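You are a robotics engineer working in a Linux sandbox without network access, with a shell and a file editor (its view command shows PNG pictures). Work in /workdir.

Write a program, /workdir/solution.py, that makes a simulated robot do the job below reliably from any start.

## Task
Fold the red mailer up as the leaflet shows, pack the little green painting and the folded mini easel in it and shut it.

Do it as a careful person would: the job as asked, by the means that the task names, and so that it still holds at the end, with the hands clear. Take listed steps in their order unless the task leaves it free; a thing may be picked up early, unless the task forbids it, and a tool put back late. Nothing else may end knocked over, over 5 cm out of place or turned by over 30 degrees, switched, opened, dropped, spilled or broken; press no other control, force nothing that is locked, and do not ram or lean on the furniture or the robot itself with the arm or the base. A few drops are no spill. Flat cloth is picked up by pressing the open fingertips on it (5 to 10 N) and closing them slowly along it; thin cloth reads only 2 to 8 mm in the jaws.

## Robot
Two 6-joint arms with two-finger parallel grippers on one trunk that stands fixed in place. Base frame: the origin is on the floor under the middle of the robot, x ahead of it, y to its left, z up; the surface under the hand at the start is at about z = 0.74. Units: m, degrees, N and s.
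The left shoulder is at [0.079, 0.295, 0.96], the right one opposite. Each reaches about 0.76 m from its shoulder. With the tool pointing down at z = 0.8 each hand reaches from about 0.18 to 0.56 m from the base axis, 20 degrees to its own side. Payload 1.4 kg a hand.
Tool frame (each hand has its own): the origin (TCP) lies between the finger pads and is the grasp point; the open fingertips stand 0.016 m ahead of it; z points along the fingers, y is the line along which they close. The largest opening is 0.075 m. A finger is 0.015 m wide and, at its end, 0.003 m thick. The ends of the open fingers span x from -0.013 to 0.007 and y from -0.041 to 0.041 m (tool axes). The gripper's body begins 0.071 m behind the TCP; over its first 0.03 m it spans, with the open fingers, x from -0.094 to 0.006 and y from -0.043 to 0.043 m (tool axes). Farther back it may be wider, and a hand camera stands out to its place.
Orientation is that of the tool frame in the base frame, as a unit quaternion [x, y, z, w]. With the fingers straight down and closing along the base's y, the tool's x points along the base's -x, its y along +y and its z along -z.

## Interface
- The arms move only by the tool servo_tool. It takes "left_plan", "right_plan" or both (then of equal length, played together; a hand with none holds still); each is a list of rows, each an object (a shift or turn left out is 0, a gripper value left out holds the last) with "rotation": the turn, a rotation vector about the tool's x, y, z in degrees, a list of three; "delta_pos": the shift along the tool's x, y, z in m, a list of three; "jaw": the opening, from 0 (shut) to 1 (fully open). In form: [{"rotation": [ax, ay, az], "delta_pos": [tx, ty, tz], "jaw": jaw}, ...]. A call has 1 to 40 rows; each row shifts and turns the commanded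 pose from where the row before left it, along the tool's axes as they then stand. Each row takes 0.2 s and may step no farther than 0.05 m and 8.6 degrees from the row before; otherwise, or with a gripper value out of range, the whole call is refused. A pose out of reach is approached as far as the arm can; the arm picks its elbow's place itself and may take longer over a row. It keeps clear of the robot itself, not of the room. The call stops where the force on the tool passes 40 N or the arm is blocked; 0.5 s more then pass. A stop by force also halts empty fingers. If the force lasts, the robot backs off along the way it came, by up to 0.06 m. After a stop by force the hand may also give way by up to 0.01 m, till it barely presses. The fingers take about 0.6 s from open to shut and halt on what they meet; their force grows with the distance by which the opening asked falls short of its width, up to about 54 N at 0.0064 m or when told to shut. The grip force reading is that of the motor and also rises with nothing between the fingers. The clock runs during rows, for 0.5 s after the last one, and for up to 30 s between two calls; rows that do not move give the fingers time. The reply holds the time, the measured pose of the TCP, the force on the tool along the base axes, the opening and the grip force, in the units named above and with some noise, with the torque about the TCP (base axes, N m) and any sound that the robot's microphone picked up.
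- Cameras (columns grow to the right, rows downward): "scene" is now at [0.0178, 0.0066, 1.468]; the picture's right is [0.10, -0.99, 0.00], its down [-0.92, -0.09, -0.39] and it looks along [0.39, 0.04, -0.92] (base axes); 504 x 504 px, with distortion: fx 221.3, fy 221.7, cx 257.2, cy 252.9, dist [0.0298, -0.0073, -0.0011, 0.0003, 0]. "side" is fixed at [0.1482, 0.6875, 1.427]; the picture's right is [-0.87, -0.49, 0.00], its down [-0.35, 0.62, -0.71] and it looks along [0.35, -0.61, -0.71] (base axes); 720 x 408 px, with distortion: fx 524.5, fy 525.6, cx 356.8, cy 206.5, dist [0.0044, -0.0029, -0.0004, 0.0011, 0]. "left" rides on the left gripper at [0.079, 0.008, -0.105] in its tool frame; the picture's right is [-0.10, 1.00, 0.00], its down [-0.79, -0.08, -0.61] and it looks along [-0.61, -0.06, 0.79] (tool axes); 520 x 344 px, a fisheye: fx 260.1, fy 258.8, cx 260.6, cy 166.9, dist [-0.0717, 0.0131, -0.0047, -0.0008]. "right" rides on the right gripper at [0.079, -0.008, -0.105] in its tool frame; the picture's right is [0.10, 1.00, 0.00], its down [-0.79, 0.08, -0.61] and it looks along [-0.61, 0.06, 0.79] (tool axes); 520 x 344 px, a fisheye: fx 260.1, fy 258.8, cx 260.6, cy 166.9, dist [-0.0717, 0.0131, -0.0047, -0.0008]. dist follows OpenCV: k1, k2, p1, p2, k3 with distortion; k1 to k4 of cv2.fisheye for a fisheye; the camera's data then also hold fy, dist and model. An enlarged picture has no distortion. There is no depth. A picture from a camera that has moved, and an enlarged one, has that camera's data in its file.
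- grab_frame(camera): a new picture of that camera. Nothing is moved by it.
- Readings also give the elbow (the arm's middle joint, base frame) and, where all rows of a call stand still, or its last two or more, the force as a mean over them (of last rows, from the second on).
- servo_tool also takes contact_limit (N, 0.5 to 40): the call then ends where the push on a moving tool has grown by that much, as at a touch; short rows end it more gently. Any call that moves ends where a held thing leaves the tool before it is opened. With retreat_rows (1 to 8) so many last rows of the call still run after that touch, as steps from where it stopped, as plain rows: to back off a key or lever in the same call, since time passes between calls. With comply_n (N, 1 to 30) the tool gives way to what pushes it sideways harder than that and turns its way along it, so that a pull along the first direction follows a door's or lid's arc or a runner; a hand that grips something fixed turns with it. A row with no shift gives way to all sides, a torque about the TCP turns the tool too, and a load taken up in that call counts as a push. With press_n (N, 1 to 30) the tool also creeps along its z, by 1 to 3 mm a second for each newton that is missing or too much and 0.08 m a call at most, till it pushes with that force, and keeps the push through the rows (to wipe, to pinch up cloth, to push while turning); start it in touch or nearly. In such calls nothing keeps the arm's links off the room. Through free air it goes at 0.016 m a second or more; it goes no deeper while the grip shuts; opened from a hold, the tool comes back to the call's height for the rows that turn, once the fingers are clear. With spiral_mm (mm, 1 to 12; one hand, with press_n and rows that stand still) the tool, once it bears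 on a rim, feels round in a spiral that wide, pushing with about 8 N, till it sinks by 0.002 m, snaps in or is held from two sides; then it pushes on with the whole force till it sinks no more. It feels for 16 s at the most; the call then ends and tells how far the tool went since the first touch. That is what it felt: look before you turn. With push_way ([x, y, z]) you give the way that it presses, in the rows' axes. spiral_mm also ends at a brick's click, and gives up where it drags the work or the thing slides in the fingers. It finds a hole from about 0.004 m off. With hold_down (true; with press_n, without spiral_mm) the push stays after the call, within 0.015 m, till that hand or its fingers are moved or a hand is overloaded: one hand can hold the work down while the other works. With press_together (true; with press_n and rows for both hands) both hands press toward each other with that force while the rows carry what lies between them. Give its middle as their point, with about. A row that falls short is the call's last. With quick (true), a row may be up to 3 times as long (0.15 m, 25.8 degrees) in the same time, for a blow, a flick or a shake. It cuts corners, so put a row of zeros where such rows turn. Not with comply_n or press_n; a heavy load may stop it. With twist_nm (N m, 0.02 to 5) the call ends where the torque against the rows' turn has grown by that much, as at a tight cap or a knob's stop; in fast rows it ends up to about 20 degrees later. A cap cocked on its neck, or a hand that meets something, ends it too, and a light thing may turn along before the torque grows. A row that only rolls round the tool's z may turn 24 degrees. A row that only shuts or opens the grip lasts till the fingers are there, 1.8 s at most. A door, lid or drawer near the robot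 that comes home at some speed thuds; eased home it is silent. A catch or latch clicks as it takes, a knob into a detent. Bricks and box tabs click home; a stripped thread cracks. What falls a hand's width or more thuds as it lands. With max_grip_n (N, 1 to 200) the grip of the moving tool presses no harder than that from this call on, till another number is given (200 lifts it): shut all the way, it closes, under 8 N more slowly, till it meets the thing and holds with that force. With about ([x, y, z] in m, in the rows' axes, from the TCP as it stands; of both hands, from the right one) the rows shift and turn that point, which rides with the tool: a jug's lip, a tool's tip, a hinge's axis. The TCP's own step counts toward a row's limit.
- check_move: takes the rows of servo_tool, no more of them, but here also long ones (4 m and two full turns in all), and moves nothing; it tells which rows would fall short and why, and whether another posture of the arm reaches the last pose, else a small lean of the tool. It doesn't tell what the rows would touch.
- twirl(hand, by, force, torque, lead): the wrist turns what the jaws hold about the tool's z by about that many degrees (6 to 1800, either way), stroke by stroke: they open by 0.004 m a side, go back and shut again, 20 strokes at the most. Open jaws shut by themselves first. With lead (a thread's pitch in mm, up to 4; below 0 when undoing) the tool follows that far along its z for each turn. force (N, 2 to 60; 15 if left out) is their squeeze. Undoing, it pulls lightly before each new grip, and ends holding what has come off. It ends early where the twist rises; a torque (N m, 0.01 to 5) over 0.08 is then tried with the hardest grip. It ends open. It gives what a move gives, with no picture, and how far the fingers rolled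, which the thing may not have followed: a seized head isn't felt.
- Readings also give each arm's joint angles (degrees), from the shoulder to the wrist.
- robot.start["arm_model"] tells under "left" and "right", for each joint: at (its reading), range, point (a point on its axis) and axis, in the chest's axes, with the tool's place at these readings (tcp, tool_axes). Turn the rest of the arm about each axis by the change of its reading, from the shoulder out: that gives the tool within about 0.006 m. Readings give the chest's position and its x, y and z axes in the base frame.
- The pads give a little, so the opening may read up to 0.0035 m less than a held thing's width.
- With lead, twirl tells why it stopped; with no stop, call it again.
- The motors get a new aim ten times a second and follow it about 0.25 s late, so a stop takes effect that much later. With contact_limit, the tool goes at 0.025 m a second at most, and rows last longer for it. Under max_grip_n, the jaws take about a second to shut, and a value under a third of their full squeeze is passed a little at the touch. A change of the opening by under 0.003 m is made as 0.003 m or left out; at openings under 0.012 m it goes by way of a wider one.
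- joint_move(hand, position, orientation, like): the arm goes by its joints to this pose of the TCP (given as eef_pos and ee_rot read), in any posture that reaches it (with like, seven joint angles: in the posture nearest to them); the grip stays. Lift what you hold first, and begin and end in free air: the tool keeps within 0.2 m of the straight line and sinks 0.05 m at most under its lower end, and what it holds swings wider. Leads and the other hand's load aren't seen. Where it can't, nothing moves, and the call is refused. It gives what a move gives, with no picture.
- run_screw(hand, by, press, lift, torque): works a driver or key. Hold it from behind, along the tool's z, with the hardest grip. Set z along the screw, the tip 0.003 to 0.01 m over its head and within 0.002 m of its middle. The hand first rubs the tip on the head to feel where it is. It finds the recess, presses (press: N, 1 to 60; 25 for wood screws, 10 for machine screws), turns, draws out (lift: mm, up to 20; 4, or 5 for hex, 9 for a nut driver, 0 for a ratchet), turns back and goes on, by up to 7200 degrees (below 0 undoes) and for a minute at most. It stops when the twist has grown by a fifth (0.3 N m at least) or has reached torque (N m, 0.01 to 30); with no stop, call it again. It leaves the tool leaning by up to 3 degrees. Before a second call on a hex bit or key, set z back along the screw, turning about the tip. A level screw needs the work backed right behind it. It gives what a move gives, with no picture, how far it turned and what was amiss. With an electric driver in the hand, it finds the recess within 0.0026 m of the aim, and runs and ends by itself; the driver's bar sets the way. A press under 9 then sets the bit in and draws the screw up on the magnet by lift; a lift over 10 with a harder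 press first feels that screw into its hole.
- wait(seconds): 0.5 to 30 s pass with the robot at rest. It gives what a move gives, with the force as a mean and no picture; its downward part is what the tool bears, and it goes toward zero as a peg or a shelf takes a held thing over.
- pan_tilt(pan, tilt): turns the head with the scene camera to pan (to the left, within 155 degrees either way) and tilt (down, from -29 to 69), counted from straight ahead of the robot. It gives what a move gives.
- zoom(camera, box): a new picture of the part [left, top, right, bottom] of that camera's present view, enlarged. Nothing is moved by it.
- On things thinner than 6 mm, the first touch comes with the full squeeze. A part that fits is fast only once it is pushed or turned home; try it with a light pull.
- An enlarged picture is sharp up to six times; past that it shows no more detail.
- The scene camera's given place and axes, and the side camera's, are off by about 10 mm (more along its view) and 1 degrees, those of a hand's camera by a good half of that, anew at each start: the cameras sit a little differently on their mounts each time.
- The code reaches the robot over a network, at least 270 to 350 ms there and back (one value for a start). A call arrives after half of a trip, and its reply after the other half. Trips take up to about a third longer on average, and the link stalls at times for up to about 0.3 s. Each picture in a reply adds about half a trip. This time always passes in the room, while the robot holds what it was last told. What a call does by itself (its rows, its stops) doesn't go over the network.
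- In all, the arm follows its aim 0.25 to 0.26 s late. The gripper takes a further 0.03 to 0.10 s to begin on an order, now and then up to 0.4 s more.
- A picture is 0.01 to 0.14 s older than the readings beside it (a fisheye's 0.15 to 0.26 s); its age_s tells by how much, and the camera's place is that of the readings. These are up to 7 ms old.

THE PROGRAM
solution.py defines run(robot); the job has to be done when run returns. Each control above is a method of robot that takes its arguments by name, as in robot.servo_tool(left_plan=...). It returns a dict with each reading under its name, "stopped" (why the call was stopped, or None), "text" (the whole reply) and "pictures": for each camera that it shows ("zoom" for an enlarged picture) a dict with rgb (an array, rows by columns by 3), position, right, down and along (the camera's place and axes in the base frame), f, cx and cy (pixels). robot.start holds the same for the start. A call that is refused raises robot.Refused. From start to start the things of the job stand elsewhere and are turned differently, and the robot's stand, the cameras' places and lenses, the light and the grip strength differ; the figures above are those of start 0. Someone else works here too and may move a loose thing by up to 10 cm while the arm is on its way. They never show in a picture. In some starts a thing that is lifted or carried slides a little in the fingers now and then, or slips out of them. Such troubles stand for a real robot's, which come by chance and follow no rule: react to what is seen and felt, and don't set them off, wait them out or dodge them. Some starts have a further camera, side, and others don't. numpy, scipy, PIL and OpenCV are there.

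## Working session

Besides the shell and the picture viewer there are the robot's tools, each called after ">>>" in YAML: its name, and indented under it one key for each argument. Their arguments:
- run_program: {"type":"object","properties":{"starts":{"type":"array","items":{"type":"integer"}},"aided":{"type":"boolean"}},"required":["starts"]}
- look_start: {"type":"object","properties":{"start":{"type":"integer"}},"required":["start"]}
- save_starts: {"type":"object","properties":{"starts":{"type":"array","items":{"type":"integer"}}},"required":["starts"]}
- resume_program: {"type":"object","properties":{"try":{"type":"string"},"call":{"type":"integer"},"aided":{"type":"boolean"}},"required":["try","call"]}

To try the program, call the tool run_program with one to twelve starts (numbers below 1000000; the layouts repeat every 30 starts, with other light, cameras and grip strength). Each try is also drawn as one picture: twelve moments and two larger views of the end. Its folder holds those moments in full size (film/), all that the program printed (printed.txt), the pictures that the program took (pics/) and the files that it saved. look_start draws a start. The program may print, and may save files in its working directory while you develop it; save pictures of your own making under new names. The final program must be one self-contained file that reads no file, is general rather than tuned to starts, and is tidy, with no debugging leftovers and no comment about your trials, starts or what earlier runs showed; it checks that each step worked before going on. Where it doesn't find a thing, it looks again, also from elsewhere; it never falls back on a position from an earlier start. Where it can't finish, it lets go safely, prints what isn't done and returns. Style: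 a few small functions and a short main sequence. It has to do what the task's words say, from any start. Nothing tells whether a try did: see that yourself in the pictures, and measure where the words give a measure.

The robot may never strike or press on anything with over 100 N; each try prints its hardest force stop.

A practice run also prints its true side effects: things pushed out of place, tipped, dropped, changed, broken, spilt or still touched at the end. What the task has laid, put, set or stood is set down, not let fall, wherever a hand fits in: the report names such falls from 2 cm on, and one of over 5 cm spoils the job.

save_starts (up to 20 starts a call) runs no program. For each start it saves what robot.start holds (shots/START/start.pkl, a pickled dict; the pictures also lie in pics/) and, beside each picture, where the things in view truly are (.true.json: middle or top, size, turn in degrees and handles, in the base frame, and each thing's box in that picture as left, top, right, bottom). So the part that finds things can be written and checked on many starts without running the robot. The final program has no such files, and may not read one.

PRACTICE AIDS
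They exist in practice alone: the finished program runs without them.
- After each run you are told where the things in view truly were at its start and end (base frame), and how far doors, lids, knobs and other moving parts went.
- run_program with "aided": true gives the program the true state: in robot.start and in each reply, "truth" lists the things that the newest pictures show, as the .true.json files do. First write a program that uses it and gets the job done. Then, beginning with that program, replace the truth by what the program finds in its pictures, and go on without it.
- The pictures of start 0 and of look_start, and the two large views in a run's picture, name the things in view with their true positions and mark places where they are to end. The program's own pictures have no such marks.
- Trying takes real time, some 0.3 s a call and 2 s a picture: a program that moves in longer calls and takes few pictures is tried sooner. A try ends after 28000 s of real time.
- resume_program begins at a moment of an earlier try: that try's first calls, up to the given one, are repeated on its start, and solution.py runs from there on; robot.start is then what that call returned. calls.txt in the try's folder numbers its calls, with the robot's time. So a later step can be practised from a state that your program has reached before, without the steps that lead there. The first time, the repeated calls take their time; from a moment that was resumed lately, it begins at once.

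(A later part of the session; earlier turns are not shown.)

```bash
cd /workdir && ls && wc -l src/*.py && cat mk2 && cat dev/harness.py dev/h2.py
```

```text
an1.py
an2.py
an3.py
an4.py
an5.py
an6.py
dev
geo.py
last
mk
mk2
mont.py
pics
px
pz
runs
shots
solution.py
src
st
start0
summ.py
sv
tmp
   87 src/a_geo.py
  162 src/b_arm.py
   61 src/c_model.py
  126 src/d_rig.py
   49 src/e_cam.py
  200 src/f_track.py
   56 src/g_items.py
  107 src/h_survey.py
  110 src/i_goods.py
   82 src/j_drag.py
  107 src/k_crease.py
  162 src/l_tray.py
  137 src/m_lid.py
   73 src/n_main.py
 1519 total
#!/bin/sh
cd /workdir; cat src/*.py dev/harness.py "$@" > solution.py; python3 -c "exec(open('solution.py').read())"
import pickle,glob,os
np.set_printoptions(precision=1,suppress=True,linewidth=200)
TN={'front wall':'front','back wall':'back','lid':'lid','tuck flap':'flap'}
def tname(n):
    n=n[11:];return TN.get(n) or n.replace(' wall top',' top').replace(' wall','').replace('lid wing','wing')
def short(n): return ''.join(w[0] for w in n.split()) if ' ' in n else n
def truth_of(r):
    t=r.get('truth') or []
    if isinstance(t,dict): t=t.get('things',t)
    return {x['name']:x for x in t}
_play=Rig.play
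def _p(s,*a,**k):
    n=len(s.heard)
    try: return _play(s,*a,**k)
    finally:
        for l in s.heard[n:].split('\n'):
            if any(w in l.lower() for w in('reach','stopped in','click','thud','sound','heard','crack','left the')): print('   >>',l[:170])
Rig.play=_p
_take=Rig.take;FMAX={}
def _t(s,r):
    _take(s,r)
    for a in s.arms: a.moment=np.array(r.get(a.name+'_moment',[0,0,0]))*1000;FMAX[a.name[0]]=max(FMAX.get(a.name[0],0),np.linalg.norm(a.force))
    return r
Rig.take=_t
SEEN={}
def real(rig): return type(rig.robot).__name__!='Sim'
def zoom_at(rig,cam,at=(0,20,50),r=190):
    p=rig.cams[cam];C=np.array([p['right'],p['down'],p['along']])@(apply(rig.box,at)-np.array(p['position'])*1000)
    c=C[:2]/C[2]*p['f']+[p['cx'],p['cy']];w=r*p['f']/C[2];h=w*(1 if cam=='scene' else .7)
    return rig.robot.zoom(camera=cam,box=[c[0]-w,c[1]-h,c[0]+w,c[1]+h])
def true_state(rig,reply=None):
    if not real(rig):
        B=rig.robot.body('base');return planar(*B[:2,3],np.degrees(np.arctan2(B[1,0],B[0,0])),740),rig.robot.angles(),0
    T=truth_of(reply or rig.robot.wait(seconds=.5));m=T.get('red mailer')
    A={tname(n):t['now'] for n,t in T.items() if 'now' in t and 'red' in n}
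    for w in ('front','back'):
        e=T.get('red mailer right %s ear'%w) or T.get('red mailer left %s ear'%w)
        if w not in A and e:
            x=np.array(e['axis']);x=x*np.sign(x[2]) if abs(x[2])>.1 else None
            if x is not None: A[w]=np.degrees(np.arctan2(x[2],x@rig.box[:3,1]*(1 if w=='back' else -1)))
    return (planar(*np.array(m['centre'][:2])*1000,m['yaw'],740) if m else rig.box),A,m and m['tilt']
def note(rig,tag,cam=None,**k):
    hs=' '.join('%s%s f%s g%.1f m%.0f'%(a.name[0].upper(),(rig.tip(a)-rig.aim(a).at).round().astype(int),(rig.box[:3,:3].T@a.force*[a.side,1,1]).round().astype(int),a.gap,rig.box[:3,0]@getattr(a,'moment',UP)) for a in rig.arms)
    if not real(rig): return rig.robot.note(tag+(' '+hs if tag[-1]=='*' else ''))
    r=None
    for c in (cam or '').split(): r=zoom_at(rig,c,**k) if c in('scene','side') else rig.robot.grab_frame(camera=c)
    B,A,tilt=true_state(rig,r);D=inverse(rig.box)@(getattr(rig,'W',np.eye(4)) if tilt is not None else np.eye(4))@B
    print(tag,'| box %.0f %.0f y%.0f t%s |'%(*D[:2,3],unspin(D[:3,:3])[2],tilt),' '.join('%s=%.0f'%(short(n),A[n]) for n in CREASES if n in A and abs(A[n]-SEEN.get(n,0))>(.6 if n in("front","back") else 1.5) and not SEEN.update({n:A[n]})),'|',hs)
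def true_look(rig):
    B,A,_=true_state(rig,zoom_at(rig,'scene') if real(rig) else None);rig.box=B;rig.angles.update(A)
def save(rig,tag=''):
    if not real(rig): return
    r=rig.robot.wait(seconds=.5)
    pickle.dump(({k:v for k,v in vars(rig).items() if k not in('robot','left','right','arms')},[dict(vars(a),goal=vars(a.goal)) for a in rig.arms]),open('/workdir/tmp/s2_%s_%s.pkl'%(r['t'],r['right_eef_pos'][0]),'wb'));open('saved.txt','a').write('SAVED %s %s\n'%(tag,r['t']))
def load(robot):
    st=dict(robot.start);s0=pickle.load(open('/workdir/shots/14/start.pkl','rb'))
    class R: start={**s0,**st,**({'pictures':s0['pictures']} if st['t'] else {})}
    rig=Rig(R);rig.robot=robot
    if not real(rig): look(rig);return rig
    if st['t']==0: rig.cams=st['pictures'];return rig
    f=min(sorted(glob.glob('/workdir/tmp/s[t2]_*.pkl'),key=os.path.getmtime)[::-1],key=lambda f:abs(float(f.split('_')[1])-st['t'])+1000*abs(float(f.split('_')[2][:-4])-st['right_eef_pos'][0]))
    S=pickle.load(open(f,'rb'))
    if 'st_' in f:
        rig.box=pose(S['B'][:3,:3],S['B'][:3,3]*1000);rig.cams={'scene':S['sc'],'side':S['side']}
        for a in rig.arms: a.offsets=np.degrees(S['dq'][a.name]);a.shift=S['db'][a.name]*1000;a.anchor();T=S['cmd'][a.name];a.command=pose(T[:3,:3],T[:3,3]*1000)
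    else:
        vars(rig).update(S[0])
        for a,v in zip(rig.arms,S[1]): a.effort=1.;vars(a).update(v);a.goal=Goal(**a.goal)
    return rig
def log(*a,**k): print(*[round(float(x),2) if isinstance(x,(float,np.floating)) else x for x in a],**k)
def true_look(rig,tag=''):
    if not real(rig):
        B,A,_=true_state(rig);rig.box=B;rig.angles.update(A);return
    z=rig.robot.zoom;got=[]
    class P:
        def zoom(s,**k): got.append(z(**k));return got[-1]
    rob,rig.robot=rig.robot,P();v=rig.overhead(apply(rig.box,(0,130,0)),275);rig.robot=rob
    B,A,tilt=true_state(rig,got[0]);before=rig.box,dict(rig.angles)
    if tilt is not None: rig.box=rig.W@B
    rig.angles.update(A);rig.looks=getattr(rig,'looks',0)+1
    v.rgb=v.rgb.astype('u1');pickle.dump((tag,vars(v),before,(rig.box,dict(rig.angles),tilt),[vars(a) for a in rig.arms if 0],[a.true_pose() for a in rig.arms]),open('look_%02d.pkl'%rig.looks,'wb'))
    D=inverse(before[0])@rig.box
    print(tag,'| box %.0f %.0f y%.0f t%s |'%(*D[:2,3],yaw_of(D),tilt),' '.join('%s=%.0f'%(short(n),A[n]) for n in A if abs(A[n]-before[1][n])>2.5),'| g %.1f %.1f f %.0f %.0f'%(rig.right.gap,rig.left.gap,FMAX.pop('r',0),FMAX.pop('l',0)))
import sys,os
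FALLBACK=True
_look=look
def look(rig,expected=()):
    tag=[f for f in (sys._getframe(i).f_code.co_name for i in (1,2)) if f!='confirm'][0]
    z=rig.robot.zoom;got=[]
    class P:
        def zoom(s,**k): got.append(z(**k));return got[-1]
    before=rig.box,dict(rig.angles);rob,rig.robot=rig.robot,P();err=None
    try: _look(rig,expected)
    except Failed as e: err=e
    rig.robot=rob;rig.cams={'scene':rig.head}
    rig.looks=getattr(rig,'looks',0)+1;A={};B=None;E=''
    if got[-1].get('truth'):
        B,A,tilt=true_state(rig,got[-1])
        if tag=='calibrate_arms' or not hasattr(rig,'W0'): rig.W0=inverse(rig.correction)@rig.box@inverse(B)
        rig.W=rig.correction@rig.W0
        if tilt is not None:
            B=rig.W@B;D=inverse(B)@rig.box
            if np.abs(D[:2,3]).max()>2.5 or abs(yaw_of(D))>1.6 or tilt>1: E+=' ERR %.0f %.0f y%.0f t%d'%(*D[:2,3],yaw_of(D),tilt)
            if FALLBACK and np.abs(D[:2,3]).max()>5 and tag!='drag_blank': rig.box=B;E+=' FALLBACK'
        E+=''.join(' %s:%.0f/%.0f'%(short(n),rig.angles[n],A[n]) for n in A if abs(A[n]-rig.angles[n])>(3 if n in('front','back') else 12))
    pickle.dump((tag,[g['pictures']['zoom'] for g in got],rig.correction,before,dict(expected),(rig.box,dict(rig.angles)),(B,A)),open('look_%02d.pkl'%rig.looks,'wb'))
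    D=inverse(before[0])@rig.box
    if tag not in('drag_blank','calibrate_arms'): print('#%d'%rig.looks,tag,'%.0f %.0f y%.0f'%(*D[:2,3],yaw_of(D)),'*'*(len(got)>1),' '.join('%s=%.0f'%(short(n),a) for n,a in rig.angles.items() if abs(a-before[1][n])>5),E,'| g %.0f %.0f f %.0f %.0f'%(rig.right.gap,rig.left.gap,FMAX.pop('r',0),FMAX.pop('l',0)))
    if err: raise err
def note(rig,tag,cam=None,**k):
    hs=' '.join('%s%s f%s g%.1f'%(a.name[0].upper(),(rig.tip(a)-rig.aim(a).at).round().astype(int),(rig.box[:3,:3].T@a.force*[a.side,1,1]).round().astype(int),a.gap) for a in rig.arms)
    r=zoom_at(rig,cam,**k) if cam=='scene' else rig.robot.grab_frame(camera=cam)
    A=true_state(rig,r)[1] if r.get('truth') else {}
    print('  ',tag,' '.join('%s=%.0f'%(short(n),A[n]) for n in CREASES if n in A and abs(A[n]-SEEN.get(n,0))>(.9 if n in("front","back") else 3) and not SEEN.update({n:A[n]})),'|',re.sub(r'\[ +','[',re.sub(' +',' ',hs)))
def _saving(f):
    def g(rig,*a): save(rig,f.__name__);return f(rig,*a)
    return g
for _n in ('put_aside','fold_tray','crease_wall','fold_first_side','fold_second_side','pack_goods','shut_lid','tuck'): globals()[_n]=_saving(globals()[_n])
```

```bash
cd /workdir && cat src/a_geo.py src/b_arm.py src/c_model.py src/d_rig.py
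```

```text
"""Fold the red mailer, pack the painting and the easel in it and shut it.

Lengths are in millimetres and angles in degrees. The mailer's own frame has its origin
under the middle of its base: u runs to its right wall, v to its lid and z up. Hand
motions are written for the right hand in that frame and mirrored for the left one.
"""
import re
from dataclasses import dataclass, replace
from functools import partial

import cv2
import numpy as np
from scipy.optimize import least_squares
from scipy.spatial import ConvexHull
from scipy.spatial.transform import Rotation

UP = np.array([0.0, 0.0, 1.0])


class Failed(Exception):
    """A step could not be done."""


def require(condition, complaint):
    if not condition:
        raise Failed(complaint)


# ---------------------------------------------------------------- geometry

def unit(v):
    v = np.asarray(v, float)
    return v / np.linalg.norm(v, axis=-1, keepdims=True).clip(1e-12)


def cos(a):
    return np.cos(np.radians(a))


def sin(a):
    return np.sin(np.radians(a))


def wrap(a, period=360):
    return (a + period / 2) % period - period / 2


def ramp(x, none, full):
    return np.clip((x - none) / (full - none), 0, 1)


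def spin(w):
    """Rotation matrix of a rotation vector in degrees."""
    return cv2.Rodrigues(np.radians(np.asarray(w, float)))[0]


def unspin(R):
    return Rotation.from_matrix(R).as_rotvec(degrees=True)


def pose(R=np.eye(3), p=(0, 0, 0)):
    T = np.eye(4)
    T[:3, :3], T[:3, 3] = R, p
    return T


def planar(x, y, yaw, z=0.0):
    return pose(spin(UP * yaw), (x, y, z))


def inverse(T):
    return pose(T[:3, :3].T, -T[:3, :3].T @ T[:3, 3])


def apply(T, points):
    return np.asarray(points, float) @ T[:3, :3].T + T[:3, 3]


def axes(z, x):
    """Right-handed axes with this z, and x as near to the given one as it can be."""
    z, x = unit(z), np.asarray(x, float)
    x = unit(x - z * (x @ z))
    return np.stack([x, np.cross(z, x), z], 1)


def yaw_of(T):
    return np.degrees(np.arctan2(T[1, 0], T[0, 0]))
# ---------------------------------------------------------------- arms

JOINTS = [0, 1, 3, 4, 5, 6]
STIFFNESS = np.radians([450e3, 330e3, 330e3, 20e3, 18e3, 10e3])    # N mm per degree
FRICTION_LAG = np.array([0.0, 0.25, 0.25, 0.5, 0.5, 0.8])
TIP = np.array([0.0, 0.0, 16.0])
FULL_GAP = 75.0
STAND_EDGE = np.array([150.0, 790.0])


@dataclass
class Goal:
    """A place for the point between the fingertips, with the force that it is to exert."""
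    at: np.ndarray
    R: np.ndarray
    push: np.ndarray
    gap: float

    def moved(self, T):
        return Goal(apply(T, self.at), T[:3, :3] @ self.R, T[:3, :3] @ self.push, self.gap)

    def shifted(self, by):
        return replace(self, at=self.at + by)

    def pushing(self, force):
        return replace(self, push=force)

    def opened(self, gap):
        return replace(self, gap=gap)

    def raised(self, by):
        return self.shifted(by * UP).pushing(np.zeros(3))

    def backed(self, by):
        return self.shifted(-by * self.R[:, 2]).pushing(np.zeros(3))

    def toward(self, other, t):
        R = self.R @ spin(t * unspin(self.R.T @ other.R))
        return Goal(self.at + t * (other.at - self.at), R, self.push + t * (other.push - self.push),
                    self.gap + t * (other.gap - self.gap))


def goal(at, z=(0, 0, -1), x=(0, -1, 0), push=(0, 0, 0), gap=0.0, point=(0, 0, 0)):
    """Fingers along z, camera toward x, and `point` (tool axes, from the tips) at `at`."""
    R = axes(z, x)
    return Goal(np.asarray(at, float) - R @ np.asarray(point, float), R, np.asarray(push, float), gap)


class Arm:
    """Kinematics of one arm, and what is known of the errors in its readings."""

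    def __init__(self, name, start):
        model = start["arm_model"][name]
        chest = pose(np.array(start["chest axes"]).T, np.array(start["chest position"]) * 1000)
        self.name, self.side = name, 1 if name == "right" else -1
        self.zero = np.array(model["at"])[JOINTS]
        self.limits = np.array(model["range"])[JOINTS].T
        self.points = apply(chest, np.array(model["point"])[JOINTS] * 1000)
        self.axes = unit(np.array(model["axis"])[JOINTS]) @ chest[:3, :3].T
        tool = Rotation.from_matrix(np.array(model["tool_axes"]).T).as_matrix()
        self.tool = chest @ pose(tool, np.array(model["tcp"]) * 1000)
        self.offsets, self.shift, self.lag, self.effort = np.zeros(6), np.zeros(3), np.zeros(6), 1.0
        self.read(start)
        self.anchor()
        self.mount = self.given_mount = inverse(self.reading) @ View(start["pictures"][name]).pose

    def bearing(self, point):
        x, y = point[:2] - self.points[0][:2]
        return np.degrees(np.arctan2(y, x))

    def chain(self, q):
        """Tool pose, joint axes and joint points at the joint angles q."""
        R, p, joint_axes, joint_points = np.eye(3), np.zeros(3), [], []
        for axis, point, angle in zip(self.axes, self.points, q - self.zero):
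            joint_axes.append(R @ axis)
            joint_points.append(R @ point + p)
            turn = spin(axis * angle)
            p, R = p + R @ (point - turn @ point), R @ turn
        return pose(R, p) @ self.tool, np.array(joint_axes), np.array(joint_points)

    def solve(self, target, q):
        """Joint angles for a tool pose, from the guess q, and whether they reach it."""
        for _ in range(40):
            T, joint_axes, joint_points = self.chain(q)
            miss = np.r_[target[:3, 3] - T[:3, 3], 3 * unspin(target[:3, :3] @ T[:3, :3].T)]
            if np.abs(miss).max() < 0.03:
                break
            J = np.vstack([np.radians(np.cross(joint_axes, T[:3, 3] - joint_points)).T, 3 * joint_axes.T])
            step = np.linalg.solve(J.T @ J + 0.003 * np.eye(6), J.T @ miss)
            q = np.clip(q + step * min(1, 20 / np.abs(step).max()), *self.limits)
        return q, np.linalg.norm(miss) < 1

    def posture(self, g, guess=(0, 40, 100, 45, 90, 0)):
        """True joint angles that put the fingers at a goal in the base frame."""
        return self.solve(pose(g.R, g.at - g.R @ TIP - self.shift), np.array(guess, float))

    def reaches(self, *goals):
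        """Whether the arm gets there with its elbow bent and its camera clear of the robot's stand."""
        for q, reached in map(self.posture, goals):
            clearance = np.linalg.norm(((self.chain(q)[0] @ self.mount)[[0, 2], 3] - STAND_EDGE).clip(0))
            if not reached or np.abs(q - self.limits).min() < 5 or q[2] < 37 or clearance < 65:
                return False
        return True

    def read(self, reply):
        R = Rotation.from_quat(reply[self.name + "_ee_rot"]).as_matrix()
        self.reading = pose(R, np.array(reply[self.name + "_eef_pos"]) * 1000)
        self.q = self.solve(self.reading, np.array(reply[self.name + "_joint angles"])[JOINTS])[0]
        self.gap = reply[self.name + "_finger_gap"] * 1000
        self.force, self.moment = np.array(reply[self.name + "_force"]), np.array(reply[self.name + "_moment"]) * 1000

    def true_pose(self, q=None):
        return pose(p=self.shift) @ self.chain((self.q if q is None else q) + self.offsets)[0]

    def anchor(self, gap=FULL_GAP):
        """Take the measured pose as the commanded one, as the robot does after a stop."""
        T = self.true_pose()
        self.command, self.aimed, self.adrift = self.reading, self.q + self.offsets, True
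        self.goal = Goal(apply(T, TIP), T[:3, :3], np.zeros(3), gap)

    def row(self, g):
        """The servo row to a nearby goal, allowing for the joints' give and friction."""
        q, reached = self.posture(g, self.aimed)
        if not reached:
            raise Failed(f"the {self.name} hand cannot reach {g.at.round()}")
        T, joint_axes, joint_points = self.chain(q)
        torque = np.cross(joint_axes, apply(T, TIP) - joint_points) @ g.push * self.effort
        self.lag = np.clip(self.lag + 2 * (q - self.aimed), -FRICTION_LAG, FRICTION_LAG)
        sent = np.clip(q + torque / STIFFNESS + self.lag - self.offsets, self.limits[0] + 0.5, self.limits[1] - 0.5)
        command = self.chain(sent)[0]
        step = inverse(self.command) @ command
        self.command, self.aimed, self.goal = command, q, g
        return {"delta_pos": (step[:3, 3] / 1000).tolist(), "rotation": unspin(step[:3, :3]).tolist(),
                "jaw": float(np.clip(g.gap / FULL_GAP, 0, 1))}

    def detour(self, first, last):
        """Goals from one to another through free air, with the wrist turning the way that it can."""
        start = self.posture(first, self.aimed)[0]
        end, reached = self.posture(last)
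        if not reached:
            raise Failed(f"the {self.name} hand cannot reach {last.at.round()}")
        goals = []
        for t in np.linspace(0, 1, 9)[1:-1]:
            q = start + t * (end - start)
            T = pose(p=self.shift) @ self.chain(q)[0]
            g = replace(first.toward(last, t), R=T[:3, :3])
            T = pose(p=self.shift) @ self.chain(np.clip(self.posture(g, q)[0], *(self.limits + [[2], [-2]])))[0]
            goals.append(replace(g, at=apply(T, TIP), R=T[:3, :3]))
        return goals + [last]

    def path(self, goals, pace):
        """Goals no farther apart than `pace` along straight lines through the given ones."""
        path, last = [], self.goal
        for g in goals:
            turn = np.linalg.norm(unspin(last.R.T @ g.R))
            length = np.linalg.norm(g.at - last.at) + 1.5 * np.linalg.norm(g.push - last.push)
            n = int(max(length / pace, turn / min(5.5, pace / 2), abs(g.gap - last.gap) / min(20, 2 * pace))) + 1
            path += [last.toward(g, (i + 1) / n) for i in range(n)]
            last = g
        return path


# ---------------------------------------------------------------- the mailer

CARD = 2.8
BLANK_MIDDLE = np.array([0.0, 54.0, 0.0])
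GYRATION = 145.0


@dataclass
class Panel:
    """A flat part of the blank: its outline, and the crease that joins it to its parent."""
    parent: str
    pivot: tuple
    outward: tuple
    outline: np.ndarray


def blank_panels():
    def both_halves(half):
        half = np.array(half, float)
        return np.vstack([half, half[::-1] * [-1, 1]])

    ear = np.array([(85, 59.5), (134, 59.5), (137, 63), (137, 98), (112, 112), (85, 113.5)])
    wing = np.array([(77.5, 117), (92, 122), (106, 134), (117, 148), (127, 165), (127, 201), (77.5, 218)])
    flap = [(72.5, 225), (72.5, 256), (70.8, 264.4), (66.1, 271.6), (58.9, 276.3), (50.5, 278)]
    panels = {
        "base": Panel("", (0, 0), (0, 0), both_halves([(88.2, -56.5), (88.2, 56.5)])),
        "front": Panel("base", (0, -56.5), (0, -1), both_halves([(4, -105.8), (9, -110), (10.5, -115.5), (85, -115.5), (85, -56.5)])),
        "back": Panel("base", (0, 56.5), (0, 1), both_halves([(85, 56.5), (85, 115.7)])),
        "lid": Panel("back", (0, 115.7), (0, 1), both_halves([(77.5, 115.7), (77.5, 225)])),
        "flap": Panel("lid", (0, 225), (0, 1), both_halves(flap)),
    }
    for side, s in (("right", 1), ("left", -1)):
        for name, parent, crease, outline in (
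                ("front ear", "front", 85, ear[::-1] * [1, -1]),
                ("back ear", "back", 85, ear),
                ("wing", "lid", 77.5, wing),
                ("outer", "base", 88.2, [(88.2, -57.3), (147.2, -57.3), (147.2, 57.3), (88.2, 57.3)]),
                ("top", side + " outer", 147.2, [(147.2, -53.5), (154, -53.5), (154, 53.5), (147.2, 53.5)]),
                ("inner", side + " top", 154, [(154, -53.5), (210.5, -50.5), (210.5, 50.5), (154, 53.5)])):
            panels[f"{side} {name}"] = Panel(parent, (s * crease, 0), (s, 0), (np.array(outline) * [s, 1])[::s])
    return panels


PANELS = blank_panels()
CREASES = list(PANELS)[1:]


def hinged(pivot, outward, angle):
    R, pivot = spin(np.array([outward[1], -outward[0], 0]) * angle), np.array([*pivot, CARD / 2])
    return pose(R, pivot - R @ pivot)


def folded(angles):
    """For each panel, the transform from the flat blank to its place at these crease angles.

    The angle of the base tells how far the whole has rocked over onto its back wall."""
    places = {"base": hinged(PANELS["back"].pivot, (0, -1), angles.get("base", 0))}
    for name in CREASES:
        panel = PANELS[name]
        places[name] = places[panel.parent] @ hinged(panel.pivot, panel.outward, angles[name])
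    return places
# ---------------------------------------------------------------- moving

FORCE_CEILING = 30.0


def mirrored(g, side):
    flip = np.array([side, 1, 1])
    return Goal(g.at * flip, g.R * flip[:, None] * [1, side, 1], g.push * flip, g.gap)


class Rig:
    """The robot, and what is known of the mailer: its frame `box` and its crease angles."""

    def __init__(self, robot):
        self.robot = robot
        self.right, self.left = self.arms = [Arm(name, robot.start) for name in ("right", "left")]
        self.box, self.angles = np.eye(4), dict.fromkeys(CREASES, 0.0)
        self.head, self.correction, self.tints = robot.start["pictures"]["scene"], np.eye(4), {}
        self.heard, self.near, self.far, self.used_ears = "", 0, 0, set()

    def other(self, arm):
        return self.left if arm is self.right else self.right

    def take(self, reply):
        for arm in self.arms:
            arm.read(reply)
        self.heard += reply["text"]
        return reply

    def send(self, paths):
        """Play one call's worth of goals, and return why the robot stopped, if it did."""
        before = {arm: vars(arm).copy() for arm in paths}
        try:
            rows = {arm.name + "_plan": [arm.row(g) for g in path] for arm, path in paths.items()}
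            reply = self.take(self.robot.servo_tool(**rows))
        except (Failed, self.robot.Refused) as error:
            for arm, state in before.items():
                vars(arm).update(state)
            raise Failed(str(error)) from error
        for arm in paths:
            arm.adrift |= "out of reach" in reply["text"]
        short = max(map(float, re.findall(r"short by (\d+\.\d+) m", reply["text"])), default=0)
        return reply["stopped"] or ("a hand cannot get where it should" if short > 0.012 else None)

    def play(self, plans, pace, rest=0, patience=4):
        """Take the arms through their goals (base frame) together, then stand for `rest` rows."""
        paths = {arm: arm.path(goals, pace) for arm, goals in plans.items()}
        length = max(map(len, paths.values())) + rest
        paths = {arm: path + path[-1:] * (length - len(path)) for arm, path in paths.items()}
        for first in range(0, length, 40):
            stop = self.send({arm: path[first:first + 40] for arm, path in paths.items()})
            if stop:
                row = min(first + min(map(int, re.findall(r"row (\d+)", stop)), default=1), length) - 1
                self.regain({arm: paths[arm][row] if arm in paths else arm.goal for arm in self.arms}, stop, patience)
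                self.play({arm: path[row:] for arm, path in paths.items()}, pace, 0, patience - 1)
                return

    def regain(self, goals, stop, patience):
        """Take up the pushes that a stop has ended, more gently, unless a hand has run into something."""
        for arm, g in goals.items():
            arm.anchor(g.gap)
            arm.effort *= 0.8 if "force" in stop and arm.name in stop else 1
        pressing = any(arm.name in stop and np.linalg.norm(g.push) > 5 for arm, g in goals.items())
        require(patience and (pressing or "held thing" in stop), stop)
        self.play({arm: [g] for arm, g in goals.items()}, 12, patience=patience - 1)

    def grip(self, arm, gap, force=200):
        """Move the jaws alone; they keep to this squeeze till the next such call."""
        self.take(self.robot.servo_tool(**{arm.name + "_plan": [{"jaw": gap / FULL_GAP}]}, max_grip_n=force))
        arm.goal = arm.goal.opened(gap)

    def placed(self, arm, goals):
        return [mirrored(g, arm.side).moved(self.box) for g in goals]

    def go(self, arm, *goals, pace=10, rest=0):
        self.play({arm: self.placed(arm, goals)}, pace, rest)

    def both(self, plans, pace=10, rest=0):
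        self.play({arm: self.placed(arm, goals) for arm, goals in plans.items()}, pace, rest)

    def press(self, arm, g, force, pace=8, rest=0):
        """Bear down at a goal with this force, or with less where the robot's limit is near."""
        self.go(arm, g.pushing(g.push - force / 2 * UP), pace=pace)
        spare = (FORCE_CEILING - np.linalg.norm(arm.force)) / 1.2
        self.go(arm, g.pushing(g.push - min(force, force / 2 + spare) * UP), pace=pace, rest=rest)

    def travel(self, ends):
        self.fly({arm: self.placed(arm, [g])[0] for arm, g in ends.items()})

    def fly(self, ends, rest=0):
        """Take the arms through free air to these goals (base frame)."""
        self.play({arm: arm.detour(arm.goal, g) for arm, g in ends.items()}, 40, rest)
        for arm in ends:
            if arm.adrift or np.linalg.norm(apply(arm.true_pose(), TIP) - arm.goal.at) > 6:
                self.reset(arm)

    def reset(self, arm):
        """Send the commanded pose outright, since rows only say how it changes."""
        self.take(self.robot.joint_move(
            hand=arm.name, position=(arm.command[:3, 3] / 1000).tolist(), like=np.insert(arm.q, 2, 0).tolist(),
            orientation=Rotation.from_matrix(arm.command[:3, :3]).as_quat().tolist()))
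        arm.adrift, arm.effort = False, 1.0

    def aim(self, arm):
        """The arm's present goal, in the terms that `go` takes."""
        return mirrored(arm.goal.moved(inverse(self.box)), arm.side)

    def tip(self, arm, point=(0, 0, 0)):
        """Where the fingertips are measured to be, in the terms that `go` takes."""
        point = TIP + np.multiply(point, [1, arm.side, 1])
        return apply(inverse(self.box) @ arm.true_pose(), point) * [arm.side, 1, 1]

    def picture(self, camera):
        return self.robot.grab_frame(camera=camera)["pictures"][camera]

    def overhead(self, centre, half):
        """An enlarged view from the head of a square of the table."""
        corners = View(self.head, self.correction).pixels(level_grid(centre, half, half)).reshape(-1, 2)
        corners = corners.clip(0, self.head["rgb"].shape[1::-1])
        reply = self.robot.zoom(camera="scene", box=[*corners.min(0).tolist(), *corners.max(0).tolist()])
        return View(reply["pictures"]["zoom"], self.correction)

    def hand_view(self, arm):
        view = View(self.picture(arm.name))
        view.pose = arm.true_pose() @ arm.mount
        return view
```

```bash
cd /workdir && cat src/e_cam.py src/f_track.py src/g_items.py src/h_survey.py
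```

```text
# ---------------------------------------------------------------- pictures

TABLE = 740.0


class View:
    """A picture, with the lens and the pose of the camera that took it."""

    def __init__(self, picture, correction=np.eye(4)):
        self.lens, self.rgb = picture, picture["rgb"].astype(np.float32)
        R = Rotation.from_matrix(np.array([picture[k] for k in ("right", "down", "along")]).T).as_matrix()
        self.pose = correction @ pose(R, np.array(picture["position"]) * 1000)

    def pixels(self, points, camera=None):
        local = apply(inverse(self.pose if camera is None else camera), points)
        x, y = np.moveaxis(local[..., :2] / local[..., 2:].clip(1), -1, 0)
        r2, k = x * x + y * y + 1e-12, self.lens.get("dist", [0] * 5)
        if self.lens.get("model") == "fisheye":
            angle = np.arctan(np.sqrt(r2))
            gain = angle * np.polyval([*k[::-1], 1], angle ** 2) / np.sqrt(r2)
        else:
            gain = np.polyval([k[1], k[0], 1], r2.clip(0, 3))
        f = self.lens["f"]
        return np.stack([x * gain * f + self.lens["cx"], y * gain * self.lens.get("fy", f) + self.lens["cy"]], -1)

    def colours(self, pixels):
        """The colours at an array of pixels; black outside the picture."""
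        return cv2.remap(self.rgb, pixels.astype(np.float32), None, cv2.INTER_LINEAR)

    def plan(self, grid):
        return self.colours(self.pixels(grid))

    def shadow(self, points):
        """The outline of the part of the table that a convex body hides from the camera."""
        eye = self.pose[:3, 3]
        rays = points - eye
        return cv2.convexHull(np.float32(eye + rays * (TABLE - eye[2]) / rays[:, 2:])[:, :2].copy())[:, 0]


def level_grid(centre, half, step, height=0.0):
    """Points of a level square: rows along the base's x, columns along its y."""
    x, y = np.mgrid[-half:half + step:step, -half:half + step:step]
    return np.stack([x + centre[0], y + centre[1], 0 * x + TABLE + height], -1)


def redness(rgb):
    return (rgb[..., 0] - rgb[..., 1]) / (rgb[..., 0] + rgb[..., 1] + 10)


# ---------------------------------------------------------------- seeing the mailer

def panel_sides(panel):
    return zip(panel.outline, np.roll(panel.outline, -1, 0))


def rim_samples():
    """Points along all panels' outlines: panel number, place, outward normal, whether cut."""
    rows = []
    for number, (name, panel) in enumerate(PANELS.items()):
        creases = [PANELS[n] for n in CREASES if name in (n, PANELS[n].parent)]
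        for a, b in panel_sides(panel):
            along = unit(b - a)
            outward = np.array([along[1], -along[0]])
            cut = all(np.abs((np.array([a, b]) - c.pivot) @ c.outward).max() > 0.1 for c in creases)
            rows += [(number, (*(a + s * along + outward * (not cut)), CARD / 2), (*outward, 0), cut)
                     for s in np.arange(3, np.linalg.norm(b - a) - 2.5, 4)]
    return [np.array(column) for column in zip(*rows)]


def panel_fences():
    """Half-planes that bound each panel, padded to one length."""
    fences = np.tile([0.0, 0.0, -1.0], (len(PANELS), 12, 1))
    for fence, panel in zip(fences, PANELS.values()):
        sides = ConvexHull(panel.outline).equations
        fence[:len(sides)] = sides
    return fences


RIM_PANEL, RIM_AT, RIM_OUTWARD, RIM_CUT = rim_samples()
FENCES = panel_fences()


def panel_poses(box, angles):
    return box @ np.array(list(folded(angles).values()))


def panel_corners(box, angles):
    return [apply(T, np.insert(panel.outline, 2, CARD / 2, 1))
            for T, panel in zip(panel_poses(box, angles), PANELS.values())]


def carried(poses, points):
    return np.einsum("nij,nj->ni", poses[:, :3, :3], points) + poses[:, :3, 3]


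def first_hit(poses, eye, points, skip):
    """How far short of each point the ray from the eye first meets a panel; -inf for none."""
    rays, lengths = unit(points - eye), np.linalg.norm(points - eye, axis=1)
    short = np.full(len(points), -np.inf)
    for number, (T, fence) in enumerate(zip(poses, FENCES)):
        origin, heading = apply(inverse(T), eye), rays @ T[:3, :3]
        distance = -origin[2] / (heading[:, 2] + 1e-9)
        crossing = origin[:2] + distance[:, None] * heading[:, :2]
        hit = (crossing @ fence[:, :2].T + fence[:, 2] < 0).all(1) & (skip != number) & (distance > 0)
        short[hit] = np.maximum(short, lengths - distance)[hit]
    return short


def find_edges(view, poses, reach):
    """Match the rim points at which red should end with such edges, `reach` pixels around.

    Gives a function from panel poses and camera pose to the misses, and the number sought."""
    eye, T = view.pose[:3, 3], poses[RIM_PANEL]
    sight, outward = unit(eye - carried(T, RIM_AT)), carried(T, RIM_OUTWARD) - T[:, :3, 3]
    facing = np.sum(sight * T[:, :3, 2], 1)
    local = RIM_AT + np.sign(facing)[:, None] * UP * CARD / 2
    points = carried(T, local)
    beyond = points + 4 * unit(np.cross(sight, np.cross(outward, T[:, :3, 2]))) * np.sign(facing)[:, None]
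    shows = np.isinf(first_hit(poses, eye, beyond, RIM_PANEL)) | RIM_CUT & (np.sum(sight * outward, 1) > 0.45)
    at = view.pixels(points)
    seen = shows & (first_hit(poses, eye, points, RIM_PANEL) < 1)
    seen &= ((at > 5) & (at < np.array(view.rgb.shape[1::-1]) - 6)).all(1)
    if not seen.any():
        return lambda *_: np.zeros(0), 0
    tangent = unit(view.pixels(points + np.cross(outward, T[:, :3, 2])) - at)
    normal = tangent[:, ::-1] * [1, -1]
    normal *= np.sign(np.sum(normal * (view.pixels(beyond) - at), 1))[:, None]
    offset, found = red_ends(view, at[seen], normal[seen], reach)
    keep = np.flatnonzero(seen)[found]
    edge = at[keep] + normal[keep] * offset[found, None]

    def misses(poses, camera=None):
        return np.sum((view.pixels(carried(poses[RIM_PANEL[keep]], local[keep]), camera) - edge) * normal[keep], 1)

    return misses, seen.sum()


def red_ends(view, at, normal, reach):
    """How far along each normal red gives way to something lighter, and whether it does."""
    steps = np.arange(-reach - 2.5, reach + 2.6, 0.5)
    rgb = view.colours(at[:, None] + normal[:, None] * steps[:, None])
    red, rows = redness(rgb), np.arange(len(at))[:, None]
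    fall = (red[:, 2:-8] - red[:, 8:-2]) * (red[:, :-10] > 0.25) * (rgb[:, 8:-2, 1] > 1.1 * rgb[:, 2:-8, 1])
    best = np.argmax(fall * (1 - 0.4 * np.abs(steps[5:-5]) / reach), 1)[:, None]
    window = best + np.arange(11)
    slope = np.clip(-np.diff((rgb[..., 0] - rgb[..., 1])[rows, window]), 1e-3, None) ** 2
    return np.sum(slope * (steps[window[:, 1:]] - 0.25), 1) / slope.sum(1), fall[rows, best][:, 0] > 0.13


def nudge(x):
    return pose(spin(x[3:6]), x[:3])


def support(view, box, angles, within=1.5):
    """How many rim points are seen where they should be, and how many were sought."""
    poses = panel_poses(box, angles)
    misses, sought = find_edges(view, poses, within + 1)
    return np.sum(1 / (1 + (misses(poses) / within) ** 4)), sought


def fit_camera(view, box, angles):
    """Correct the pose of the view's camera by a mailer whose place is given."""
    poses = panel_poses(box, angles)
    for reach in (24, 16, 8, 4, 2):
        misses = find_edges(view, poses, reach)[0]
        fit = least_squares(lambda x: np.r_[misses(poses, view.pose @ nudge(x)), x[:3] / 30, x[3:] / 5],
                            np.zeros(6), loss="cauchy", f_scale=reach / 4)
        view.pose = view.pose @ nudge(fit.x)


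def fit_mailer(view, box, angles, reaches, slack):
    """Refine the box's pose, and the angles that have a slack (in degrees)."""
    start = box, dict(angles)

    def state(x):
        turned = {name: start[1][name] + change for name, change in zip(slack, x[3:])}
        return start[0] @ planar(*x[:3]), {**start[1], **turned}

    x, spread = np.zeros(3 + len(slack)), np.r_[60, 60, 30, list(slack.values())]
    for reach in reaches:
        misses = find_edges(view, panel_poses(*state(x)), reach)[0]

        def residuals(x):
            miss = misses(panel_poses(*state(x)))
            return np.r_[miss / np.hypot(reach / 3, miss), x / spread]

        x = least_squares(residuals, x, method="lm", ftol=1e-3).x
    return state(x)


def mailer_evidence(rgb):
    """1 where it is red, -1 where it is not, and nearly 0 where a dark hand may hide it."""
    return np.where(redness(rgb) > 0.27, 1, np.where(rgb[..., 1] > 90, -1, -0.1)).astype(np.float32)


def scan_crease(view, box, angles, name):
    """The angle of one crease at which the mailer's outline fits best; in doubt, the given one."""
    evidence = mailer_evidence(view.rgb)

    def merit(angle):
        mask = np.zeros(evidence.shape, np.uint8)
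        for corners in panel_corners(box, {**angles, name: angle}):
            cv2.fillPoly(mask, [np.int32(view.pixels(corners) * 16)], 1, shift=4)
        return evidence[mask > 0].sum() - 3 * abs(angle - angles[name])

    tried = angles[name] + np.arange(-120, 61, 4)
    return max(tried[(tried > -4) & (tried < 125)], key=merit)


def measure_mailer(view, box, angles, loose):
    """The share of the rim that is borne out, the pose and the angles, with the loose creases anywhere."""
    box = fit_mailer(view, box, angles, (14, 7), {})[0]
    for name in loose:
        angles = {**angles, name: scan_crease(view, box, angles, name)}
    slack = {name: 8 for name in CREASES if name in loose or angles[name] > 5}
    box, angles = fit_mailer(view, box, angles, (6, 3, 2), slack)
    found, sought = support(view, box, angles)
    return found / max(sought, 1), box, angles


def best_match(evidence, grid, shape, yaws, rim=0):
    """The score, place and yaw at which polygons, given by shape(yaw), cover the most evidence.

    With a rim (mm), evidence that close around them counts against the place."""
    step, best = grid[1, 0, 0] - grid[0, 0, 0], (-np.inf,)
    for yaw in yaws:
        polygons = [p[:, 1::-1] / step for p in shape(yaw)]
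        half = int(max(np.abs(p).max() for p in polygons) + rim / step) + 2
        mask = np.zeros((2 * half + 1,) * 2, np.float32)
        for p in polygons:
            cv2.fillPoly(mask, [np.int32((p + half) * 16)], 1, shift=4)
        around = cv2.dilate(mask, cv2.getStructuringElement(cv2.MORPH_ELLIPSE, (2 * int(rim / step) + 1,) * 2)) - mask
        score = cv2.filter2D(evidence, -1, (mask - around / 2) / mask.sum(), borderType=cv2.BORDER_CONSTANT)
        if score.max() > best[0]:
            best = score.max(), grid[np.unravel_index(score.argmax(), score.shape)], yaw
    return best


def search_mailer(view, near, angles, yaws):
    """A rough pose for the mailer, from where the picture is red."""
    grid = level_grid(near, 520, 4)

    def shadows(yaw):
        return [view.shadow(corners) - near[:2] for corners in panel_corners(planar(*near[:2], yaw, TABLE), angles)]

    score, place, yaw = best_match(mailer_evidence(view.plan(grid)), grid, shadows, yaws)
    return planar(*place[:2], yaw, TABLE), score


# ---------------------------------------------------------------- seeing the table and the goods

def tint(rgb):
    """Logarithms of red over green and of green over blue: a colour cast only shifts them."""
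    return -np.diff(np.log(rgb + 8))


def table_tint(view, box):
    """The tint of the green table around the flat blank."""
    rgb = view.plan(level_grid(apply(box, BLANK_MIDDLE), 230, 4))
    tints = tint(rgb[(redness(rgb) < 0.15) & (rgb[..., 1] > 80)])
    return np.median(tints[tints @ [1, -1] <= np.percentile(tints @ [1, -1], 60)], 0)


def lime(red, yellow):
    return ramp(yellow, 0.08, 0.35) * ramp(red, 0.36, 0.26)


def wood(red, yellow):
    return ramp(yellow, 0.02, 0.14) * ramp(red, 0.15, 0.3) * ramp(red, 0.85, 0.65) * ramp(yellow - red, 0.35, 0.15)


def bar(a, b, width, bottom, top):
    """The corners of a level bar from a to b."""
    side = unit(np.subtract(b, a))[::-1] * [width / 2, -width / 2]
    return np.array([(*(end + s * side), z) for end in (a, b) for s in (1, -1) for z in (bottom, top)])


@dataclass
class Item:
    """A thing to pack. Its length lies along its own x; it is gripped across, at the first x of `holds` in reach."""
    name: str
    colour: callable
    bars: list
    holds: tuple
    berth: float

    def find(self, view, table, centre, half):
        """Its pose on the table within a square, or None."""
        def shadows(yaw):
            return [view.shadow(apply(planar(*centre[:2], yaw, TABLE), b)) - centre[:2] for b in self.bars]

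        for half in (half, 110):
            grid = level_grid(centre, half, max(1, half / 150))
            rgb = view.plan(grid)
            evidence = self.colour(*np.moveaxis(tint(rgb) - table, -1, 0)) * ramp(rgb[..., 1], 40, 70)
            score, centre, yaw = best_match(evidence.astype(np.float32), grid, shadows, range(0, 360, 4), rim=7)
        return planar(*centre[:2], yaw, TABLE) if score > 0.33 else None


PAINTING = Item("painting", lime, [bar((-37.5, 0), (37.5, 0), 52, 0, 17)], (0, 14, -14, 30, -30), 28)
EASEL = Item("easel", wood, [bar((-45, 17.5), (45, 8), 7, 0, 9), bar((-45, -17.5), (45, -8), 7, 0, 9),
                             bar((-42, 0), (42, 0), 7, 0, 9), bar((-23, -24), (-23, 24), 7, 9, 18),
                             bar((23, -14), (23, 14), 7, 9, 15)], (-23, 23, -34, 34), -30)


# ---------------------------------------------------------------- taking stock

FINGER_ENDS = np.array([[5.2, -38.5, 15.5], [5.2, 38.5, 15.5]])
VIEWPOINTS = [goal(at, z, x, gap=FULL_GAP) for at, z, x in (
    ((150, 40, 140), (-1.6, 0, -1), (1, 0, 0)), ((0, -30, 125), (-0.3, 0.3, -1), (1, 0.6, 0)),
    ((20, 0, 125), (0, 0.1, -1), (1, -0.3, 0)), ((40, 70, 120), (0, 0.2, -1), (0.5, -1, 0)),
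    ((0, 80, 120), (-0.5, 0.3, -1), (0, -1, 0)), ((20, 0, 120), (0, 0.75, -1), (0, -1, 0)),
    ((70, 0, 125), (0, 0, -1), (0, -1, 0)), ((60, 40, 120), (-0.5, 0, -1), (-1, -1, 0)))]
WORK_PLACE = planar(395, 10, -91, TABLE)


def park(rig, *arms):
    rig.fly({arm: goal((255, -425 * arm.side, 960), x=(-1, 0, 0), gap=FULL_GAP) for arm in arms})


def find_blank(rig):
    """Find the flat blank, and learn from it how the head's camera is off."""
    park(rig, *rig.arms)
    for pan, tilt in ((-5, 62), (25, 55), (-30, 55)):
        rig.robot.pan_tilt(pan=pan, tilt=tilt)
        rig.head = rig.picture("scene")
        box, score = search_mailer(View(rig.head), WORK_PLACE[:3, 3], rig.angles, range(0, 360, 4))
        if score > 0.5:
            view = rig.overhead(apply(box, BLANK_MIDDLE), 260)
            rig.box, given = fit_mailer(view, box, rig.angles, (16, 8), {})[0], view.pose
            fit_camera(view, rig.box, rig.angles)
            rig.correction, rig.tints["scene"] = view.pose @ inverse(given), table_tint(view, rig.box)
            return
    raise Failed("the mailer is nowhere to be seen")


def find_finger_ends(views, mount):
    """Pixels of the open fingers' ends: the tips of what is dark in all of a hand's views."""
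    light = np.median([view.rgb.max(2) for view in views], 0)
    for end in FINGER_ENDS:
        at, behind = views[0].pixels([end, end - (4, 0, 20)], mount)
        grid = np.moveaxis(np.mgrid[-40:40:0.25, -40:40:0.25], 0, -1) + at
        patch = cv2.remap(light, grid.astype(np.float32), None, cv2.INTER_LINEAR)
        _, labels, stats, _ = cv2.connectedComponentsWithStats(np.uint8(patch < np.percentile(patch, [2, 60]).mean()))
        dark = grid[labels == 1 + stats[1:, cv2.CC_STAT_AREA].argmax()]
        ahead = dark @ unit(at - behind)
        yield dark[ahead > ahead.max() - 1.5].mean(0)


def calibrate(rig, arm):
    """Learn the errors of an arm's readings and of its camera's mount from views of the blank."""
    shoulder, usual, middle = arm.points[0], apply(WORK_PLACE, BLANK_MIDDLE), apply(rig.box, BLANK_MIDDLE)
    frame = pose(p=shoulder) @ planar(0, 0, arm.bearing(middle) - arm.bearing(usual)) @ pose(p=-shoulder) @ WORK_PLACE
    views, shots = [], []
    for g in VIEWPOINTS:
        rig.fly({arm: mirrored(g, arm.side).moved(frame)}, rest=2)
        views.append(rig.hand_view(arm))
        fit_camera(views[-1], rig.box, rig.angles)
        found, sought = support(views[-1], rig.box, rig.angles, 1)
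        if found > max(80, 0.45 * sought):
            shots.append((arm.q, views[-1]))
    park(rig, arm)
    require(len(shots) >= 3, f"the {arm.name} hand's camera does not make out the mailer")
    ends = np.array(list(find_finger_ends(views, arm.given_mount)))

    def residuals(x):
        arm.mount, arm.offsets, arm.shift = arm.given_mount @ nudge(x[:6]), x[6:12], x[12:]
        misses = [inverse(arm.true_pose(q)) @ view.pose @ inverse(arm.mount) for q, view in shots]
        return np.concatenate([np.r_[apply(miss, TIP) - TIP, 4 * unspin(miss[:3, :3])] for miss in misses] + [
            (views[0].pixels(FINGER_ENDS, arm.mount) - ends).ravel(), x / [7, 7, 12, 1, 1, 1, 1, 1, 1, 3, 3, 3, 15, 15, 4]])

    residuals(least_squares(residuals, np.zeros(15)).x)
    rig.tints[arm.name] = np.median([table_tint(view, rig.box) for _, view in shots], 0)


def calibrate_arms(rig):
    """Calibrate both arms, and put the error that they share down to the head's camera."""
    look(rig)
    before = apply(rig.box, RIM_AT)
    for arm in rig.arms:
        calibrate(rig, arm)
    look(rig)
    require(np.abs(apply(rig.box, RIM_AT) - before).max() < 4, "the mailer does not lie still")
    back = pose(p=-np.mean([arm.shift for arm in rig.arms], 0) * [1, 1, 0])
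    rig.box, rig.correction = back @ rig.box, back @ rig.correction
    for arm in rig.arms:
        arm.shift = apply(back, arm.shift)
        arm.anchor()
        rig.reset(arm)


def look(rig, expected=()):
    """Find the mailer anew, and measure the creases that a step should have brought to these angles."""
    expected = dict(expected)
    angles, near = {**rig.angles, **expected}, rig.box[:3, 3]
    view = rig.overhead(apply(rig.box, (0, 110, 0)), 265)
    fits = [measure_mailer(view, rig.box, angles, expected)]
    if fits[0][0] < 0.6:
        view = rig.overhead(apply(rig.box, BLANK_MIDDLE), 400)
        box = search_mailer(view, near, angles, yaw_of(rig.box) + np.arange(-72, 73, 4))[0]
        fits.append(measure_mailer(rig.overhead(apply(box, (0, 110, 0)), 265), box, angles, expected))
    share, box, angles = max(fits, key=lambda fit: fit[0])
    require(share > 0.2, "the mailer cannot be made out")
    rig.box, rig.angles = box, angles


def confirm(rig, expected, share=0.7):
    look(rig, expected)
    for name, angle in expected.items():
        require(rig.angles[name] > share * angle, f"the mailer's {name} panel is not folded")
```

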